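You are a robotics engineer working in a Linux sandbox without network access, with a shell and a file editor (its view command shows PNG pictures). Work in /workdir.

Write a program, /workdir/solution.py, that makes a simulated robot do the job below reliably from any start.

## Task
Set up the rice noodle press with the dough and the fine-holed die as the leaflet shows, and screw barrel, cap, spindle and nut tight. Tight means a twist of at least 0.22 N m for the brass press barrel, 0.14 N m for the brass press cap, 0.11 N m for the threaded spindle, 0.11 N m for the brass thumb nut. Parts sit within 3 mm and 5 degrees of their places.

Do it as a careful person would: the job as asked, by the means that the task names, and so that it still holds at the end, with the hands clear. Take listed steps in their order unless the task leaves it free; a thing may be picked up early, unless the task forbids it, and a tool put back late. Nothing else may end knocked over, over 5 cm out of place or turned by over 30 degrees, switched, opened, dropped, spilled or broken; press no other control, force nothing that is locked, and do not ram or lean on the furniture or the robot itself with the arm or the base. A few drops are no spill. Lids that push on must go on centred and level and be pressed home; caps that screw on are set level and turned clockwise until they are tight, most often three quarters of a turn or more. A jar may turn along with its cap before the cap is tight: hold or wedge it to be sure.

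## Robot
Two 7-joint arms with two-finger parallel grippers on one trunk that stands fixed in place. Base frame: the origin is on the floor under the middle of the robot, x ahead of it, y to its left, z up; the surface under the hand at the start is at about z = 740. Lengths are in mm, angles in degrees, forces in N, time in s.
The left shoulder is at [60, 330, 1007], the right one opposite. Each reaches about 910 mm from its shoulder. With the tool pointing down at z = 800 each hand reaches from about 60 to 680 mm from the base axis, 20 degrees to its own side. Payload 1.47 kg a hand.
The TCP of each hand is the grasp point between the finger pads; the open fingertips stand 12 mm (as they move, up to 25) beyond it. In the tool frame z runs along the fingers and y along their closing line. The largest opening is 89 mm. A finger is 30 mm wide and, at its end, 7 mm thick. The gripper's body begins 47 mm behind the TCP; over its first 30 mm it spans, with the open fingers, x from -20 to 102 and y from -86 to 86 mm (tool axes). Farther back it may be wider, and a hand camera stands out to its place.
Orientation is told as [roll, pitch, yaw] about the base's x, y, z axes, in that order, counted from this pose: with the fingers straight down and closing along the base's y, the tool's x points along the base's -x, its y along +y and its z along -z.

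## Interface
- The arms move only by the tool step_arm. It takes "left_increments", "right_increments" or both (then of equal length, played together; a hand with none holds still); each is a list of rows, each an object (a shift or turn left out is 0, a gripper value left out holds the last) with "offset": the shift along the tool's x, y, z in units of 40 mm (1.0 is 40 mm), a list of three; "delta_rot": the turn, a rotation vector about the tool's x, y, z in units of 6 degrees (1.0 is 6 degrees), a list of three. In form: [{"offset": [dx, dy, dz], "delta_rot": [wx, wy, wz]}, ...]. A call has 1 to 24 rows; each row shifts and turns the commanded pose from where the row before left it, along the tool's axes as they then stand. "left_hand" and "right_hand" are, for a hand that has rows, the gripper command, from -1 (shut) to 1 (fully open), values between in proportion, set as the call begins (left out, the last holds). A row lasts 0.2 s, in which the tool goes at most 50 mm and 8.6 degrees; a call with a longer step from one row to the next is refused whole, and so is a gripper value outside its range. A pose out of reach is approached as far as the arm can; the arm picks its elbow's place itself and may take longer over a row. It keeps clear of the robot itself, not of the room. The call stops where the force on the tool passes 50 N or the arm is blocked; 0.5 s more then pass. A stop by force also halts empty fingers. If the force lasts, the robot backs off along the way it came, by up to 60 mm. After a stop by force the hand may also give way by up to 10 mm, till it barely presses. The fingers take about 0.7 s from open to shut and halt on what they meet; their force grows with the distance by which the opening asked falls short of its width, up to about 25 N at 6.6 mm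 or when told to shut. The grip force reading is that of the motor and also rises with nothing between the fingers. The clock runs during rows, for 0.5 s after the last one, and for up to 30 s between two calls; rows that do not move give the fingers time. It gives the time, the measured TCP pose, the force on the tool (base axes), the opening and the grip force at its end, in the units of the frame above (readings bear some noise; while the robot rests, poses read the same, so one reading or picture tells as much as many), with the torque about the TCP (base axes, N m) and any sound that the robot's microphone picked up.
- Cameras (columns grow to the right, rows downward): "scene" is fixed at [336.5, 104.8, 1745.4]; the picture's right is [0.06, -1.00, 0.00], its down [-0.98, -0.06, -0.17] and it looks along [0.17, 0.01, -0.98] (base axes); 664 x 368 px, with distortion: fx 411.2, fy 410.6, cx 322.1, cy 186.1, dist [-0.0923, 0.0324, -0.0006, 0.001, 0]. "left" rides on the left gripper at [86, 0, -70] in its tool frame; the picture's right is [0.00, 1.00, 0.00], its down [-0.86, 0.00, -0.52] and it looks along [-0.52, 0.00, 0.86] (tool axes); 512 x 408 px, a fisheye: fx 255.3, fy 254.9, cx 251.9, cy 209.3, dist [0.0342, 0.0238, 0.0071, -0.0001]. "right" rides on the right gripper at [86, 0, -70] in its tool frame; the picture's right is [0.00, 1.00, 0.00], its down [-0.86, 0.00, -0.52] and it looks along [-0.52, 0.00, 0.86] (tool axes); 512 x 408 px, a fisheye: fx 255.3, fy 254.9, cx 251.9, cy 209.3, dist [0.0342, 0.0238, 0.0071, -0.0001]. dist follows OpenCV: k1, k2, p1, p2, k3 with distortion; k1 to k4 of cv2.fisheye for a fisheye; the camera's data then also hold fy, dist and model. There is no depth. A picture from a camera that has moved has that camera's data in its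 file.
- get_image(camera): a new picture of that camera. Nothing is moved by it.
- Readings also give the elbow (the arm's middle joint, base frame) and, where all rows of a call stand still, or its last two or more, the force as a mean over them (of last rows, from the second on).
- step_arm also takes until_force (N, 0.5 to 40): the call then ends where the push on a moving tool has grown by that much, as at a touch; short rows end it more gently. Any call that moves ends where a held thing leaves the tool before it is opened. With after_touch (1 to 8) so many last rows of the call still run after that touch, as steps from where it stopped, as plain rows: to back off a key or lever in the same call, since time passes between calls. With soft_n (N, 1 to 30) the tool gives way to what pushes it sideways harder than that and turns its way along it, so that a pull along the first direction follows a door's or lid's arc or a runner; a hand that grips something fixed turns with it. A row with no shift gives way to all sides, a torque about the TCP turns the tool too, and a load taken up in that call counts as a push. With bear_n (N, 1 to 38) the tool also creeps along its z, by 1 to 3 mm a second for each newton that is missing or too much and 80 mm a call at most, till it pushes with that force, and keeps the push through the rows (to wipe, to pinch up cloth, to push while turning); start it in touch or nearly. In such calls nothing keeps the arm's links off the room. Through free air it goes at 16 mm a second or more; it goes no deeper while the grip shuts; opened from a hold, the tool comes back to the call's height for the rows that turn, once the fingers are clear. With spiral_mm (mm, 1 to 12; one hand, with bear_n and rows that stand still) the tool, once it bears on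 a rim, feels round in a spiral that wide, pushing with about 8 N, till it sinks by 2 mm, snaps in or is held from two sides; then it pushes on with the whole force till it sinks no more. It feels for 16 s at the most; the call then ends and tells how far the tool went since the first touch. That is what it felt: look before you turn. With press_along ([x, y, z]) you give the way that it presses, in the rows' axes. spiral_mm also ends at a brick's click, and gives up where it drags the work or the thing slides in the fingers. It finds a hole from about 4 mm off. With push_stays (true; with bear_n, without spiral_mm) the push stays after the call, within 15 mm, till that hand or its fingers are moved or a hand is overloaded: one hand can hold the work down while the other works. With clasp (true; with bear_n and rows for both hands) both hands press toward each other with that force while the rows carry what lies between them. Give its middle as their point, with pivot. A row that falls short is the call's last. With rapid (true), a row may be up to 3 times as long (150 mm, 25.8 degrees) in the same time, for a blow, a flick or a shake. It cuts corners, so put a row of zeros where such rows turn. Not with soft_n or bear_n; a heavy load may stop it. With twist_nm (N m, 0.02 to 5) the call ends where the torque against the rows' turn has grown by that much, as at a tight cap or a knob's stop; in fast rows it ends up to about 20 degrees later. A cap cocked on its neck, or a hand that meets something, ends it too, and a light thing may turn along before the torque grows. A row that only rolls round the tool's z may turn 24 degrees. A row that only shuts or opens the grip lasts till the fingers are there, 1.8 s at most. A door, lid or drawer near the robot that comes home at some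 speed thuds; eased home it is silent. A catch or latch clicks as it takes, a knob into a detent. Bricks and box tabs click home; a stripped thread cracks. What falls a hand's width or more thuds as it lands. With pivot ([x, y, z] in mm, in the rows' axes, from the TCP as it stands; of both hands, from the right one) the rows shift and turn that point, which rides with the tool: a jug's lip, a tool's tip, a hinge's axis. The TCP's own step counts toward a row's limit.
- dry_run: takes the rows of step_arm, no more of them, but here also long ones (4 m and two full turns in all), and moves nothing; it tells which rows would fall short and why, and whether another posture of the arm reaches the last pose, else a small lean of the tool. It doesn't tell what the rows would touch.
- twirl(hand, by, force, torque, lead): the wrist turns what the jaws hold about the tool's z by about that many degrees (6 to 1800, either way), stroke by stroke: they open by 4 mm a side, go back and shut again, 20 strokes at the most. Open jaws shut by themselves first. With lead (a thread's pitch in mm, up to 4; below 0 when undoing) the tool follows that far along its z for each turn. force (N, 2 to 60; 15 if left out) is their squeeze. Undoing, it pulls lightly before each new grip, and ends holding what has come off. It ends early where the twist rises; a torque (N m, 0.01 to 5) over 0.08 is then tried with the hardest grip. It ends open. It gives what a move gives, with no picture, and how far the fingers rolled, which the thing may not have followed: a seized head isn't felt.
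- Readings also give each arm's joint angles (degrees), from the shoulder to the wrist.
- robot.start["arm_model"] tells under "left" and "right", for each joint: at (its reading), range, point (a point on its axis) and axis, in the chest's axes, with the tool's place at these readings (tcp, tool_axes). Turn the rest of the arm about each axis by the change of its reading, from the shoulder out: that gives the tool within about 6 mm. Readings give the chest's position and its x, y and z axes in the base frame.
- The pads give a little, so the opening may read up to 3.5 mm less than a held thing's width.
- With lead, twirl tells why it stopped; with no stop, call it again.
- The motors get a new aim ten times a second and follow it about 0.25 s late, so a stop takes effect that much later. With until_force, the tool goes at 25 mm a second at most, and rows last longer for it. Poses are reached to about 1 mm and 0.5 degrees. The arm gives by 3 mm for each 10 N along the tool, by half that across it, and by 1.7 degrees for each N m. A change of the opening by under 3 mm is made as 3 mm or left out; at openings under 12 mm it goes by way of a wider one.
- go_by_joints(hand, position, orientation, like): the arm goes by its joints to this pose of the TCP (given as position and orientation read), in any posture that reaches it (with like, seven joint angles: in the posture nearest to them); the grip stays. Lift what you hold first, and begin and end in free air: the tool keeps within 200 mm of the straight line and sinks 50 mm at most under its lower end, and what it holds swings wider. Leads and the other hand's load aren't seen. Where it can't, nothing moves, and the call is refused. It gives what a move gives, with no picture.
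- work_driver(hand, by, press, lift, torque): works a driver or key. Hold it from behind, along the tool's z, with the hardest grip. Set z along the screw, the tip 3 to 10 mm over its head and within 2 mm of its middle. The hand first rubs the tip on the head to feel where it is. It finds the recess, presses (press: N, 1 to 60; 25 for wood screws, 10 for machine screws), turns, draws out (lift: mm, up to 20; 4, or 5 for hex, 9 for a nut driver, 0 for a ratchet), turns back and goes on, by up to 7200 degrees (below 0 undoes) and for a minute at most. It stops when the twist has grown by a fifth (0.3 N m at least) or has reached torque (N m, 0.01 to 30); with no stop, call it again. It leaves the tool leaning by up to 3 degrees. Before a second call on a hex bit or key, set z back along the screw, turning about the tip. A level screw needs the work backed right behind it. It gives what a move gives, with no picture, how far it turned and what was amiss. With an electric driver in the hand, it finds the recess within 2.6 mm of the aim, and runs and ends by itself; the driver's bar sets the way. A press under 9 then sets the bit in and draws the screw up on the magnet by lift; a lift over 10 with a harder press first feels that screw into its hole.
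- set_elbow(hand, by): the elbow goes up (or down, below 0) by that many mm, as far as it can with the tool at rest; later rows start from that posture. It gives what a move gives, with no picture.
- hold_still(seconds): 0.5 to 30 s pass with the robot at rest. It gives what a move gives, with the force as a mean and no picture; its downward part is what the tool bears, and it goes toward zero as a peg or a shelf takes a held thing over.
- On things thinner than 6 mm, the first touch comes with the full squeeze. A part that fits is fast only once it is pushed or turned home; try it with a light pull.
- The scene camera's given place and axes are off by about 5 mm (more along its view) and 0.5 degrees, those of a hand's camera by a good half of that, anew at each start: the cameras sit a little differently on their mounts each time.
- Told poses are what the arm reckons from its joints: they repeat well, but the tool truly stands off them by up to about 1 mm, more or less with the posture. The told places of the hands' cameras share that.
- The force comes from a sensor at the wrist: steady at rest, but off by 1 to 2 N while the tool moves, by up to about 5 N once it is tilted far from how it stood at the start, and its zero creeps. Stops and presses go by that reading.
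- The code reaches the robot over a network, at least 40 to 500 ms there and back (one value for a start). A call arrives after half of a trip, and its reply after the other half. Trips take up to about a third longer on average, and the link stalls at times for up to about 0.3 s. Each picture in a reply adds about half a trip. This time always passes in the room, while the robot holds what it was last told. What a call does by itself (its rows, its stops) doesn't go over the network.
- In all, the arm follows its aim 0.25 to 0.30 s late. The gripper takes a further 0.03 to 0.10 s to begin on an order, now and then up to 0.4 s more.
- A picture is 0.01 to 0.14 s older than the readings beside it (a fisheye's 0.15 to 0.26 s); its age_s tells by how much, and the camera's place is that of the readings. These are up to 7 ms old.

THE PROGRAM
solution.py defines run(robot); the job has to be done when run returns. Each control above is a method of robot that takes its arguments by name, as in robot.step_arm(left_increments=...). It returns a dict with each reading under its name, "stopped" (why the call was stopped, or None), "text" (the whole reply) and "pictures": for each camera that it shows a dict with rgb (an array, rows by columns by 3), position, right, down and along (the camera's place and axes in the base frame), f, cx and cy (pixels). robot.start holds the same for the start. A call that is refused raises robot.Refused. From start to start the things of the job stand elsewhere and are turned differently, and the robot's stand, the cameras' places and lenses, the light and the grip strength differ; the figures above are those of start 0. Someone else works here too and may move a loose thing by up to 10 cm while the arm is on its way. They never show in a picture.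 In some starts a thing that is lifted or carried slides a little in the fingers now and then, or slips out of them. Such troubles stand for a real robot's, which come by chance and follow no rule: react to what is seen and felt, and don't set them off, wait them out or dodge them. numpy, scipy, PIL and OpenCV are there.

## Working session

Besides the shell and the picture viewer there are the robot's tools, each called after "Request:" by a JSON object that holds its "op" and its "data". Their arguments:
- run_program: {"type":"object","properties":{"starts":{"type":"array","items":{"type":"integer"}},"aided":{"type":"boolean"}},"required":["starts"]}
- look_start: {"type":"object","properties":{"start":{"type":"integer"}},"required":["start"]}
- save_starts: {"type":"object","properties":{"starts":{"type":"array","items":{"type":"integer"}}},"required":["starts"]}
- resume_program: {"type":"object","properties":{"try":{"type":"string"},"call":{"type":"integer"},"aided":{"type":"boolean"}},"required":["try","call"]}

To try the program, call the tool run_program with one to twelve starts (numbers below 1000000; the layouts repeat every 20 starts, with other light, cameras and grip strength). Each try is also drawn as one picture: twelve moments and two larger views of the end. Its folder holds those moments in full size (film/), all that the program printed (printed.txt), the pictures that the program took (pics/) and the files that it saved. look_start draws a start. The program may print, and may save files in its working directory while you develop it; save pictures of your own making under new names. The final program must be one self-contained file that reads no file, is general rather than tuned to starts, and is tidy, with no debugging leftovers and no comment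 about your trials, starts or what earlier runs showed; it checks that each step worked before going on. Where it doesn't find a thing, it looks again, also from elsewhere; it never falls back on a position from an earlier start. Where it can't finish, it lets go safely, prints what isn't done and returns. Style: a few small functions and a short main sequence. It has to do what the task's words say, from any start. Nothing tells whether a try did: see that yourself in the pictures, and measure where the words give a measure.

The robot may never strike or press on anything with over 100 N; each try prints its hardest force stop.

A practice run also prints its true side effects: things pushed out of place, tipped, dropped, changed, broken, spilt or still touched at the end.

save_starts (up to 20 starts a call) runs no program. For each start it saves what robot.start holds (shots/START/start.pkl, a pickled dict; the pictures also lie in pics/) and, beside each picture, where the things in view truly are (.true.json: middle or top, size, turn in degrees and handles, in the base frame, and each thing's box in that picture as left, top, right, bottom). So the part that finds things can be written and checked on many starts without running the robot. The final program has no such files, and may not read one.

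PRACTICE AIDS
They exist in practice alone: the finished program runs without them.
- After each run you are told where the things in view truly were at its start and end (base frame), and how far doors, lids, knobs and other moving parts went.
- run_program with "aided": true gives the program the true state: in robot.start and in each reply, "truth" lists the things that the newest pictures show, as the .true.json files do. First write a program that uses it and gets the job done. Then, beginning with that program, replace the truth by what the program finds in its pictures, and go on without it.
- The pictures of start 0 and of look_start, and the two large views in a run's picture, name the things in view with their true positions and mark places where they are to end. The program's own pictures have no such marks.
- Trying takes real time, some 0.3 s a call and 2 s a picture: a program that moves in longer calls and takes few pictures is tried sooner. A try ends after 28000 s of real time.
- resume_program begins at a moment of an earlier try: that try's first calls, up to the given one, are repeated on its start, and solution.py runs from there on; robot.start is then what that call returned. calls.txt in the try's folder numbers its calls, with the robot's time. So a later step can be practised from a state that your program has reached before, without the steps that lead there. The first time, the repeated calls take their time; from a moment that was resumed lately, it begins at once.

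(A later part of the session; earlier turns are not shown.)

```bash
cd /workdir; sed -n 900,1396p solution.py
```

```text
    part, earlier = PARTS[name], list(PARTS)[:list(PARTS).index(name)]
    height = top_of(press_shape(earlier)) + 8 + part.pinch + fingertip(part.width)
    return arm.stretch(Pose(bench.press + height * UP, DOWN)) < REACH


def approach(bench, arm, tool, opening, posts, clutter):
    """The cost of coming down to a pose among posts and clutter, and the room that it leaves."""
    way_in = [arm.within_reach(at_least(tool, height)) for height in np.linspace(0, posts[:, 2].max() + 45, 7)]
    balls = [arm.balls(pose, opening) for pose in way_in]
    room = np.min([gaps(some, posts) for some in balls], 0)
    crowding = np.sum(np.maximum(30 - room, 0) ** 2) + np.sum(np.clip(12 - gaps(balls[0], clutter), 0, 25) ** 2)
    effort = 0.2 * arm.stretch(tool) + (arm.wrist_at(tool) / 60) ** 4
    jaws = tool.axes[:, 1]
    blocked = sum(apart(tool.at, was.at) < 12 and abs(jaws @ was.axes[:, 1]) > 0.9 for was in bench.blocked)
    return crowding + effort + 2e4 * abs(jaws[2]) + 5e3 * blocked, 0 if blocked else room.min()


def grasps(bench, name, place, fitted, arms, leans):
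    """Yields the ways in which the arms can get at a part, with the room that each leaves."""
    part, gripping = (FALLEN[name], straddling) if toppled(place) else (PARTS[name], pinching)
    posts, distance = bench.posts(name, fitted), apart(bench.clutter[:, :3], place.at)
    clutter = bench.clutter[((distance > part.width / 2 + 25) | toppled(place)) & (distance < 170)]
    for arm, yaw, lean in itertools.product(arms, range(0, 360, 180 if part.shape.lines else 15), leans):
        tool = gripping(part, place, yaw, lean)
        if not tool or arm.stretch(shifted(tool, 40 * UP)) > REACH:
            continue
        if abs(arm.wrist_at(tool)) > WRIST_RANGE + 20 * toppled(place):
            continue
        cost, room = approach(bench, arm, tool, part.width + LEEWAY, posts, clutter)
        yield Grasp(cost + 10 * abs(lean), room, arm, tool, lean, place)


def all_grasps(bench, name, place):
    """The ways to get at a part now, by either end if it has toppled."""
    poses = filter(toppled, either_end_up(name, place)) if toppled(place) else [place]
    return [grasp for pose in poses for grasp in grasps(bench, name, pose, bench.fitted, bench.arms, LEANS)]


def straight_grasp(bench, name, place, fitted):
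    """The best roomy grasp from straight above by an arm that also reaches the press, if there is one."""
    arms = [arm for arm in bench.arms if reaches_press(bench, arm, name)]
    return cheapest(grasp for grasp in grasps(bench, name, place, fitted, arms, [0]) if grasp.room > 4)


def cheapest(choices):
    return min(choices, key=lambda grasp: grasp.cost, default=None)


def pushes(bench, spot):
    """Yields the ways to push the stand by its hoop from a spot to a new place."""
    posts = np.vstack([bench.posts(None, bench.fitted)[1:], (*spot[:2], 25, 15)])
    around = np.vstack([posts, bench.clutter])
    around = around[apart(around[:, :3], bench.press) > 105]
    feet = bench.press + legs(bench.leg_yaw)[3::4]
    for arm, yaw in itertools.product(bench.arms, range(0, 360, 10)):
        way = turn(yaw * UP)[:, 0]
        tool = Pose(bench.press - 98 * way + 39 * UP, turn(yaw * UP) @ turn([0, -12, 0]) @ DOWN)
        if abs(arm.wrist_at(tool)) > WRIST_RANGE or arm.stretch(shifted(tool, 100 * way)) > REACH:
            continue
        cost, room = approach(bench, arm, tool, 50, posts, around)
        for length in (45, 65, 85):
            goal = bench.press + length * way
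            swept = apart(np.linspace(feet, feet + length * way, 9), spot).min()
            stretch = bench.nearest_arm(goal).stretch(Pose(goal + 300 * UP, DOWN))
            lacks = (150 - apart(goal, spot), 3 * (90 - apart(around[:, :3], goal).min()), 3 * (35 - swept),
                     5 * (stretch - REACH))
            yield Grasp(cost + 5 * length + np.sum(np.maximum(lacks, 0) ** 2), room, arm, tool, 0, Pose(goal))


def slide_press(bench, spot):
    """Eases the stand over bare table, away from a spot that it hems in."""
    views = next(fresh_views(bench))
    find_press(bench, views)
    bench.clutter = map_clutter(bench.stand_views + bench.first_views + views, bench.press)
    push = cheapest(pushes(bench, spot))
    arm, shift = push.arm, push.place.at - bench.press
    gap = 12 * shift / norm(shift)
    arm.raise_elbow()
    bench.travel(arm, push.tool, 50)
    arm.move(shifted(push.tool, shift + gap), pace=4, until_force=25)
    arm.move(shifted(arm, -gap))
    bench.blocked.clear()


def hemmed_in(bench, name):
    """Whether the press leaves no room to get at a part on the table."""
    place = bench.places[name]
    close = place.at[2] < 60 and apart(place.at, bench.press) < 140
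    return close and all(grasp.room <= 0 for grasp in all_grasps(bench, name, place))


def hover(bench, name):
    """Brings an open hand just above a loose part, following it if it has been moved."""
    part, views = PARTS[name], []
    for _ in range(5):
        place = bench.places[name]
        grasp = straight_grasp(bench, name, place, bench.fitted) or cheapest(all_grasps(bench, name, place))
        if not grasp:
            raise Trouble(f"the {name} is out of reach")
        bench.travel(grasp.arm, shifted(grasp.tool, (top_of(part.shape) - part.pinch + 15) * UP), part.width + LEEWAY)
        views = views[-1:] + [grasp.arm.look()]
        if not spot_part(bench, views, name):
            bench.blocked.append(grasp.tool)
            break
        seen = bench.places[name]
        if norm(seen.at - place.at) < 6 and norm(turn_between(place.axes, seen.axes)) < 10:
            tool = Pose(grasp.tool.at + seen.at - place.at, seen.axes @ place.axes.T @ grasp.tool.axes)
            return grasp._replace(tool=tool, place=seen)
    raise Trouble(f"the {name} is not where it seemed to be")


def close_on(arm, name, width):
    """Shuts the fingers on a part, softly on the dough."""
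    if name == "dough":
        arm.grip_softly(width - 5.8)
    else:
        arm.grip(0)
    if not arm.holds(width):
        arm.grip(width + LEEWAY)
        raise Trouble(f"the fingers did not close on the {name}")


def reach_round(bench, name, grasp):
    """Lowers the fingers round a standing part, off its middle if it is narrower than they and they need to."""
    arm = grasp.arm
    for aside in (0, 8, -8) if name == "nut" else [0]:
        tool = shifted(grasp.tool, aside * grasp.tool.axes[:, 0] * FLAT)
        arm.settle(at_least(tool, arm.at[2]), 0.8)
        arm.move(tool, pace=5, until_force=6)
        if arm.at[2] < tool.at[2] + 2.3:
            return tool
        arm.move(shifted(arm, 6 * UP))
    bench.blocked.append(grasp.tool)
    raise Trouble(f"the fingers met something beside the {name}")


def pick_upright(bench, name):
    """Grips a standing part and tells how it sits in the hand."""
    part, grasp = PARTS[name], hover(bench, name)
    arm, tool = grasp.arm, reach_round(bench, name, grasp)
    del bench.places[name]
    views = [arm.look()]
    place = fit(views, part.shape, grasp.place, 3, 3)
    if place.score < 0.8 * CONVINCING:
        bench.blocked.append(grasp.tool)
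        raise Trouble(f"the {name} does not show between the fingers")
    if upside_down(views, name, place):
        bench.places[name] = upended(name, place)
        raise Trouble("the nut is upside down")
    arm.settle(shifted(tool, place.at - grasp.place.at), 0.5)
    close_on(arm, name, part.width)
    return Hold(name, grasp._replace(place=place))


def tip_over(bench, name):
    """Tips a squat part from its side onto its base with the edge of the shut fingers, and looks how it lies."""
    place = bench.places.pop(name)
    grasp = cheapest(all_grasps(bench, name, place) + all_grasps(bench, name, upended(name, place)))
    if not grasp:
        raise Trouble(f"the fallen {name} is out of reach")
    arm, axes, axis = grasp.arm, grasp.tool.axes, place.axes[:, 2]
    corner = fingertip(0) * axes[:, 2] - 15 * np.sign(axis @ axes[:, 0]) * axes[:, 0]
    start = Pose(place.at + 22 * axis + 7.5 * UP - corner, axes)
    bench.travel(arm, shifted(start, 25 * UP), 0)
    arm.settle(shifted(start, 20 * UP), 0.8)
    arm.move(start, pace=4, until_force=5)
    arm.move(shifted(start, -33 * axis * FLAT), pace=2.5, until_force=6)
    arm.move(shifted(arm, 30 * UP))
    if not inspect(bench, name, place.at - 10 * axis, 0):
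        raise Trouble(f"the {name} has rolled away")


def feel_down(bench, grasp, fallen):
    """Lowers the fingers round a toppled part; where they meet something, they ease it aside."""
    arm, jaws = grasp.arm, grasp.tool.axes[:, 1]
    back, away = (10 - fallen.pinch) / 3 * grasp.place.axes[:, 2], np.sign((arm.at - bench.press) @ jaws) * jaws
    for shift in (0 * away, 4 * away, -4 * away, 20 * away, back, -20 * away):
        tool = shifted(grasp.tool, shift * FLAT)
        arm.move(at_least(tool, arm.at[2]), pace=2, until_force=12)
        if not arm.move(tool, pace=4, until_force=5):
            return
        arm.move(shifted(arm, 2.5 * UP))
        if arm.at[2] < tool.at[2] + 10:
            return
    raise Trouble("the fingers find no room beside a fallen part")


def pick_toppled(bench, name):
    """Grips a toppled part across its axis, if possible leaving free an arm that reaches the press."""
    fallen, choices = FALLEN[name], all_grasps(bench, name, bench.places.pop(name))
    if not choices:
        raise Trouble(f"the fallen {name} is out of reach")
    grasp = min(choices, key=lambda grasp: grasp.cost - 1000 * reaches_press(bench, bench.other(grasp.arm), name))
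    arm, above = grasp.arm, shifted(grasp.tool, (fallen.width / 2 + 35) * UP)
    bench.travel(arm, above, fallen.width + 10)
    arm.settle(above, 0.8)
    feel_down(bench, grasp, fallen)
    close_on(arm, name, fallen.width)
    jaws = grasp.tool.axes[:, 1]
    centred = shifted(grasp.place, (arm.at - grasp.tool.at) @ jaws * jaws)
    return grasp._replace(tool=Pose(arm.at, grasp.tool.axes), place=centred)


def present(bench, grasp):
    """Holds a toppled part high between the arms, its top toward the other hand; gives its pose there."""
    giver, side = grasp.arm, grasp.arm.side
    offset, axes = (grasp.place.at - grasp.tool.at) @ grasp.tool.axes, grasp.tool.axes.T @ grasp.place.axes
    lean = np.degrees(np.arccos(np.clip(-axes[2, 2], -1, 1))) / 2
    meeting = Pose(np.array([380, 0, skyline(bench.fitted) + lean + 20]),
                   turn([-lean * side, 0, 0]) @ turn(-90 * side * UP) @ DOWN)
    bench.travel(giver, meeting, overhang=40)
    giver.settle(meeting, 1)
    return Pose(giver.at + giver.axes @ offset, giver.axes @ axes)


def take_crosswise(bench, name, giver, place):
    """Grips a presented part from its top with the other hand, between the giver's fingers."""
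    taker, outward = bench.other(giver), place.axes[:, 2]
    part = PARTS[name]._replace(pinch=10) if name == "nut" else PARTS[name]
    tools = [pinching(part, place, yaw, 0) for yaw in range(0, 360, 180 if part.shape.lines else 3)]
    tool = min(tools, key=lambda tool: 1000 * abs(tool.axes[:, 1] @ giver.axes[:, 1]) + abs(taker.wrist_at(tool)))
    bench.cross(taker, shifted(tool, 130 * outward), part.width + LEEWAY, 25)
    try:
        taker.settle(shifted(tool, 60 * outward), 0.8)
        taker.move(tool, pace=4, until_force=8)
        taker.settle(tool, 0.5)
        close_on(taker, name, part.width)
    except Trouble:
        taker.move(shifted(taker, 100 * outward))
        raise
    return Hold(name, Grasp(0, 0, taker, tool, 0, place))


def hand_over(bench, name, grasp):
    """Rights a toppled part by passing it to the other hand; if that fails, lays it back."""
    giver, width = grasp.arm, FALLEN[name].width
    try:
        hold = take_crosswise(bench, name, giver, present(bench, grasp))
    except Trouble:
        if giver.holds(width):
            bench.travel(giver, shifted(grasp.tool, 2 * UP), overhang=40)
        raise
    finally:
        giver.grip(width + LEEWAY)
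    giver.move(shifted(giver, -100 * giver.axes[:, 2]))
    bench.travel(hold.arm, hold.arm.pointing_down(hold.arm.at, 0), overhang=hold.offset[2] + 5)
    hold.origin = hold.upright_at(grasp.tool.at * FLAT, 0)
    return hold


def pick(bench, name):
    """Gets a loose part into a hand, however it lies, and tells how it sits there."""
    if name not in bench.places:
        find_part(bench, name)
    if hemmed_in(bench, name):
        slide_press(bench, bench.places[name].at)
        if toppled(bench.places[name]):
            del bench.places[name]
        raise Trouble(f"the {name} was too close to the stand")
    for arm in bench.arms:
        arm.raise_elbow()
    for _ in range(2):
        if name == "nut" and abs(bench.places[name].axes[2, 2]) < 0.5:
            tip_over(bench, name)
    if toppled(bench.places[name]):
        hold = hand_over(bench, name, pick_toppled(bench, name))
        if hold.part.rest:
            return hold
        move_to_free_spot(bench, hold, bench.fitted)
    return pick_upright(bench, name)


def put_down(bench, hold, tool):
    """Sets a held part down gently where the tool's pose puts it, or else where the hand was stopped."""
    arm = hold.arm
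    try:
        bench.travel(arm, shifted(tool, 40 * UP), overhang=hold.offset[2] + 5)
        arm.settle(shifted(tool, 35 * UP), 0.7)
    finally:
        arm.lower(hold.height() + 3, pace=3)
        place = hold.pose()
        ground = min(0, hold.part.rest, key=lambda height: abs(height - place.at[2]))
        bench.places[hold.name] = Pose(place.at * FLAT + ground * UP, turn(heading(place.axes[:, 0]) * UP))
        arm.grip(hold.part.width + LEEWAY)


def move_to_free_spot(bench, hold, fitted):
    """Puts a held part on bare table where it can be gripped straight once these parts are fitted."""
    name, cells = hold.name, GRID[::16, ::16].reshape(-1, 3)
    room = gaps(np.c_[cells, cells[:, 2]], np.vstack([bench.clutter, bench.posts(name, bench.fitted)]))
    axes = turn(heading(hold.pose().axes[:, 0]) * UP)
    for cell in cells[np.argsort(0.1 * apart(cells, hold.origin.at) - np.minimum(room, 70))][:80]:
        place = Pose(cell - axes @ hull(FALLEN[name].shape)[1] * FLAT, axes)
        grasp = cheapest(grasps(bench, name, place, bench.fitted, [hold.arm], [hold.lean]))
        if grasp and grasp.room > 10 and straight_grasp(bench, name, shifted(place, 20 * UP), fitted):
            return put_down(bench, hold, grasp.tool)
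    put_down(bench, hold, hold.origin)
    raise Trouble(f"there is no free spot for the {name}")


def make_handy(bench, name, fitted):
    """Moves a part that could not be gripped straight once these parts are fitted."""
    if name in bench.places and not PARTS[name].rest and not straight_grasp(bench, name, bench.places[name], fitted):
        move_to_free_spot(bench, pick(bench, name), fitted)


# ---------------------------------------------------------------- fitting parts

def starting_wrist(bench, hold):
    """Wound back for a thread; for the crank, so that its knob ends out of the way to the nut."""
    if hold.name == "crank" and "nut" in bench.places:
        toward_nut = bench.places["nut"].at - bench.press
        return min(range(-40, WRIST_RANGE - 10, 10),
                   key=lambda wrist: toward_nut @ hold.upright_at(bench.press, wrist - 50).axes @ hold.axes[:, 0])
    return WRIST_RANGE - 15 if hold.part.turns or hold.name == "crank" else np.clip(hold.arm.wrist, -120, 120)


def line_up(bench, hold):
    """Holds a part just above the press, on its axis."""
    wrist, top = starting_wrist(bench, hold), top_of(press_shape(bench.fitted))
    for aside in (70, -70, 70, -70) if hold.name == "crank" else (0, 0, 70, -70, 0):
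        tool, expected = hold.upright_at(bench.press + (top + 25) * UP, wrist), bench.press
        bench.travel(hold.arm, shifted(tool, aside * tool.axes[:, 1]), overhang=hold.offset[2] + 5)
        view = hold.look()
        if hold.axes[2, 2] > -0.96:
            raise Trouble(f"the {hold.name} hangs askew in the fingers")
        if spot_press(bench, [view]) and apart(bench.press, expected) < 4:
            hold.arm.move(hold.upright_at(bench.press + (top + 15) * UP, wrist))
            return hold.arm.settle(hold.upright_at(bench.press + (top + 5) * UP, wrist))
    raise Trouble("the press is not where it seemed to be")


def has_caught(arm):
    """Lifts a held part a little to feel whether the press hangs on its thread."""
    arm.move(shifted(arm, 4 * UP))
    if arm.load < 8:
        return False
    arm.move(shifted(arm, -4 * UP))
    return True


def set_in(hold):
    """Lowers a part to its entry, feeling for the opening if it lands on the rim."""
    arm, entry = hold.arm, hold.part.entry
    hangs = hold.name in ("dough", "piston")
    for feel in (False, False, True, True):
        if feel and hold.name != "dough":
            arm.step([STILL] * 3, bear_n=4, spiral_mm=3)
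        if not arm.lower(max(hold.height() - entry, 0) + (0 if hangs else 12)) and not hangs:
            raise Trouble(f"the {hold.name} met nothing")
        if hold.height() < entry + (8 if hold.name == "spindle" else 2):
            return
        hold.look()
    if not has_caught(arm):
        raise Trouble(f"the {hold.name} does not go in")


def slip_on_square(hold):
    """Turns the crank on the spindle with a slight wiggle until it drops over the square."""
    arm, down = hold.arm, -hold.axes[:, 2]
    start, pressing = Pose(arm.at, arm.axes), {"pivot": hold.offset.tolist(), "press_along": down.tolist()}
    for wiggle in (0.7, 1.1, 0.9, 1.6):
        circling = np.diff(wiggle * np.exp(2j * np.pi * np.arange(10) / 4.5))
        shifts = [hold.axes @ [way.real, way.imag, 0] for way in circling]
        arm.step([np.r_[wiggle * hold.axes[:, 0], 0, 0, 0]])
        for _ in range(8):
            arm.step([np.r_[shift, 1.5 * down] for shift in shifts], bear_n=4, twist_nm=0.08, **pressing)
            if arm.stopped or hold.height() < hold.part.entry - 3:
                arm.step([np.r_[shift / 2, 0, 0, 0] for shift in shifts], bear_n=6, **pressing)
            if hold.height() < hold.part.seat + 3.5:
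                return
        arm.move(Pose(start.at + 4 * UP, arm.axes), shifted(start, 4 * UP))
        arm.settle(shifted(start, 3 * UP))
        arm.lower(12)
    raise Trouble("the crank does not go over the square")


def twist_up(arm, twist, slack):
    """Turns on in small steps until a twist is felt; gives the highest that was."""
    felt = [0]
    while felt[-1] < twist and len(felt) < 15 and arm.wrist > -WRIST_RANGE - 15:
        arm.roll(3)
        felt.append(arm.twist - slack)
    return max(felt)


def screw(bench, hold):
    """Screws a part home stroke by stroke: briskly at first, slowly toward the seat."""
    arm, part = hold.arm, PARTS[hold.name]
    whole, turned, slack = 360 * part.turns, 0, arm.twist
    pinch = 6 if hold.name == "nut" else part.pinch  # The fingertips have to pass over the crank.
    for _ in range(2 * part.turns + 5):
        stroke, brisk = arm.wrist + WRIST_RANGE, whole - 70 - turned
        if brisk > 10:
            turned += arm.roll(min(stroke, brisk), bear_n=4, twist_nm=1.3 * part.twist)
        else:
            turned += arm.roll(stroke, 6, twist_nm=0.6 * part.twist)
        if arm.stopped and twist_up(arm, 1.6 * part.twist, slack) > 1.3 * part.twist:
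            return
        arm.grip(part.width + 8)
        arm.roll(arm.wrist - WRIST_RANGE)
        height = np.interp(turned, [0, whole], [part.entry, part.seat]) + pinch + fingertip(part.width)
        arm.settle(arm.pointing_down(bench.press + height * UP, arm.wrist), 0.5)
        slack = arm.twist
        close_on(arm, hold.name, part.width)
    if not has_caught(arm):
        put_down(bench, hold, hold.origin)
        if hold.name == "barrel":  # Its ends look alike, but only one fits the stand.
            bench.places[hold.name] = upended(hold.name, bench.places[hold.name])
    raise Trouble(f"the {hold.name} does not get tight")


def fills_press(views, part, seat):
    """Whether a part's brass, or else its white, shows all round inside the press."""
    _, green, blue = colours(views, seat.at + arc(15, top_of(part.shape))[:, :3]).T + 0.05
    low, high = np.percentile(1 - blue / green, [20, 70])
    return low > 0.3 if part.brass else high < 0.25 and len(green) > 1


def is_seated(bench, arm, name, axes=LEVEL):
    """Looks whether a part sits in its place; one that lies deep in the press is looked at from right above."""
    part, deep = PARTS[name], name in ("die", "dough")
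    shape = Shape(part.shape.drums[-1:]) if name == "piston" else part.shape
    for wrist in (np.clip(arm.wrist, -120, 120), 60, -60):
        tool = arm.pointing_down(bench.press + (skyline([*bench.fitted, name]) + 45) * UP, wrist)
        arm.move(at_least(arm, tool.at[2]))
        bench.travel(arm, shifted(tool, -70 * deep * tool.axes[:, 0]), WIDEST)
        views = [arm.look()]
        if spot_press(bench, views):
            seat = Pose(bench.press + part.seat * UP, axes)
            seen = fit(views, shape, shifted(seat, 4 * UP), z=7, tilt=10 * (name == "crank"))
            near = seen.score > 0.8 * CONVINCING and norm(seen.at - seat.at) < (7 if name == "crank" else 3)
            if fills_press(views, part, seat) if deep else near:
                bench.places[name] = seat
                return True
    return False


def bring_to_press(bench, hold):
    """Takes a held part to its entry; if that fails, puts it back."""
    off_middle = hold.name == "nut" and abs(hold.offset[0]) > 4
    if hold.lean or off_middle or not reaches_press(bench, hold.arm, hold.name):
        move_to_free_spot(bench, hold, bench.fitted)
        raise Trouble(f"the {hold.name} needs another grip")
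    try:
        if norm(hold.pose().at - bench.press - hold.part.entry * UP) > 3:
            line_up(bench, hold)
            set_in(hold)
        if hold.name == "crank":
            slip_on_square(hold)
    except Trouble:
        if hold.firm():
            put_down(bench, hold, hold.origin)
        raise


def install(bench, name):
    """Fetches a part, fits it to the press and checks that it sits there."""
    may_have_fallen_in = name not in bench.places and name in ("die", "dough", "piston")
    if may_have_fallen_in and is_seated(bench, bench.nearest_arm(bench.press), name):
        return
    hold = pick(bench, name)
    bring_to_press(bench, hold)
    try:
        if hold.part.turns:
            screw(bench, hold)
    finally:
        hold.arm.grip(hold.part.width + 7)
    if not is_seated(bench, hold.arm, name, hold.pose().axes):
        raise Trouble(f"the {name} does not sit in its place")


def persist(step, bench, *arguments):
    """Does a step; if it runs into trouble, looks where the press stands and begins anew, a few times."""
    for tries_left in reversed(range(9)):
        try:
            return step(bench, *arguments)
        except Trouble:
            if not tries_left:
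                raise
            find_press(bench)


def run(robot):
    bench, order = Bench(robot), list(PARTS)
    try:
        survey(bench)
        for index, name in enumerate(order):
            persist(make_handy, bench, name, order[:index])
        for name in order:
            persist(install, bench, name)
            bench.fitted.append(name)
    except (Trouble, robot.Refused) as trouble:
        print(f"Not fitted: {', '.join(order[len(bench.fitted):])} ({trouble}).")
    for arm in bench.arms:
        with suppress(Trouble, robot.Refused):
            bench.park(arm)
```

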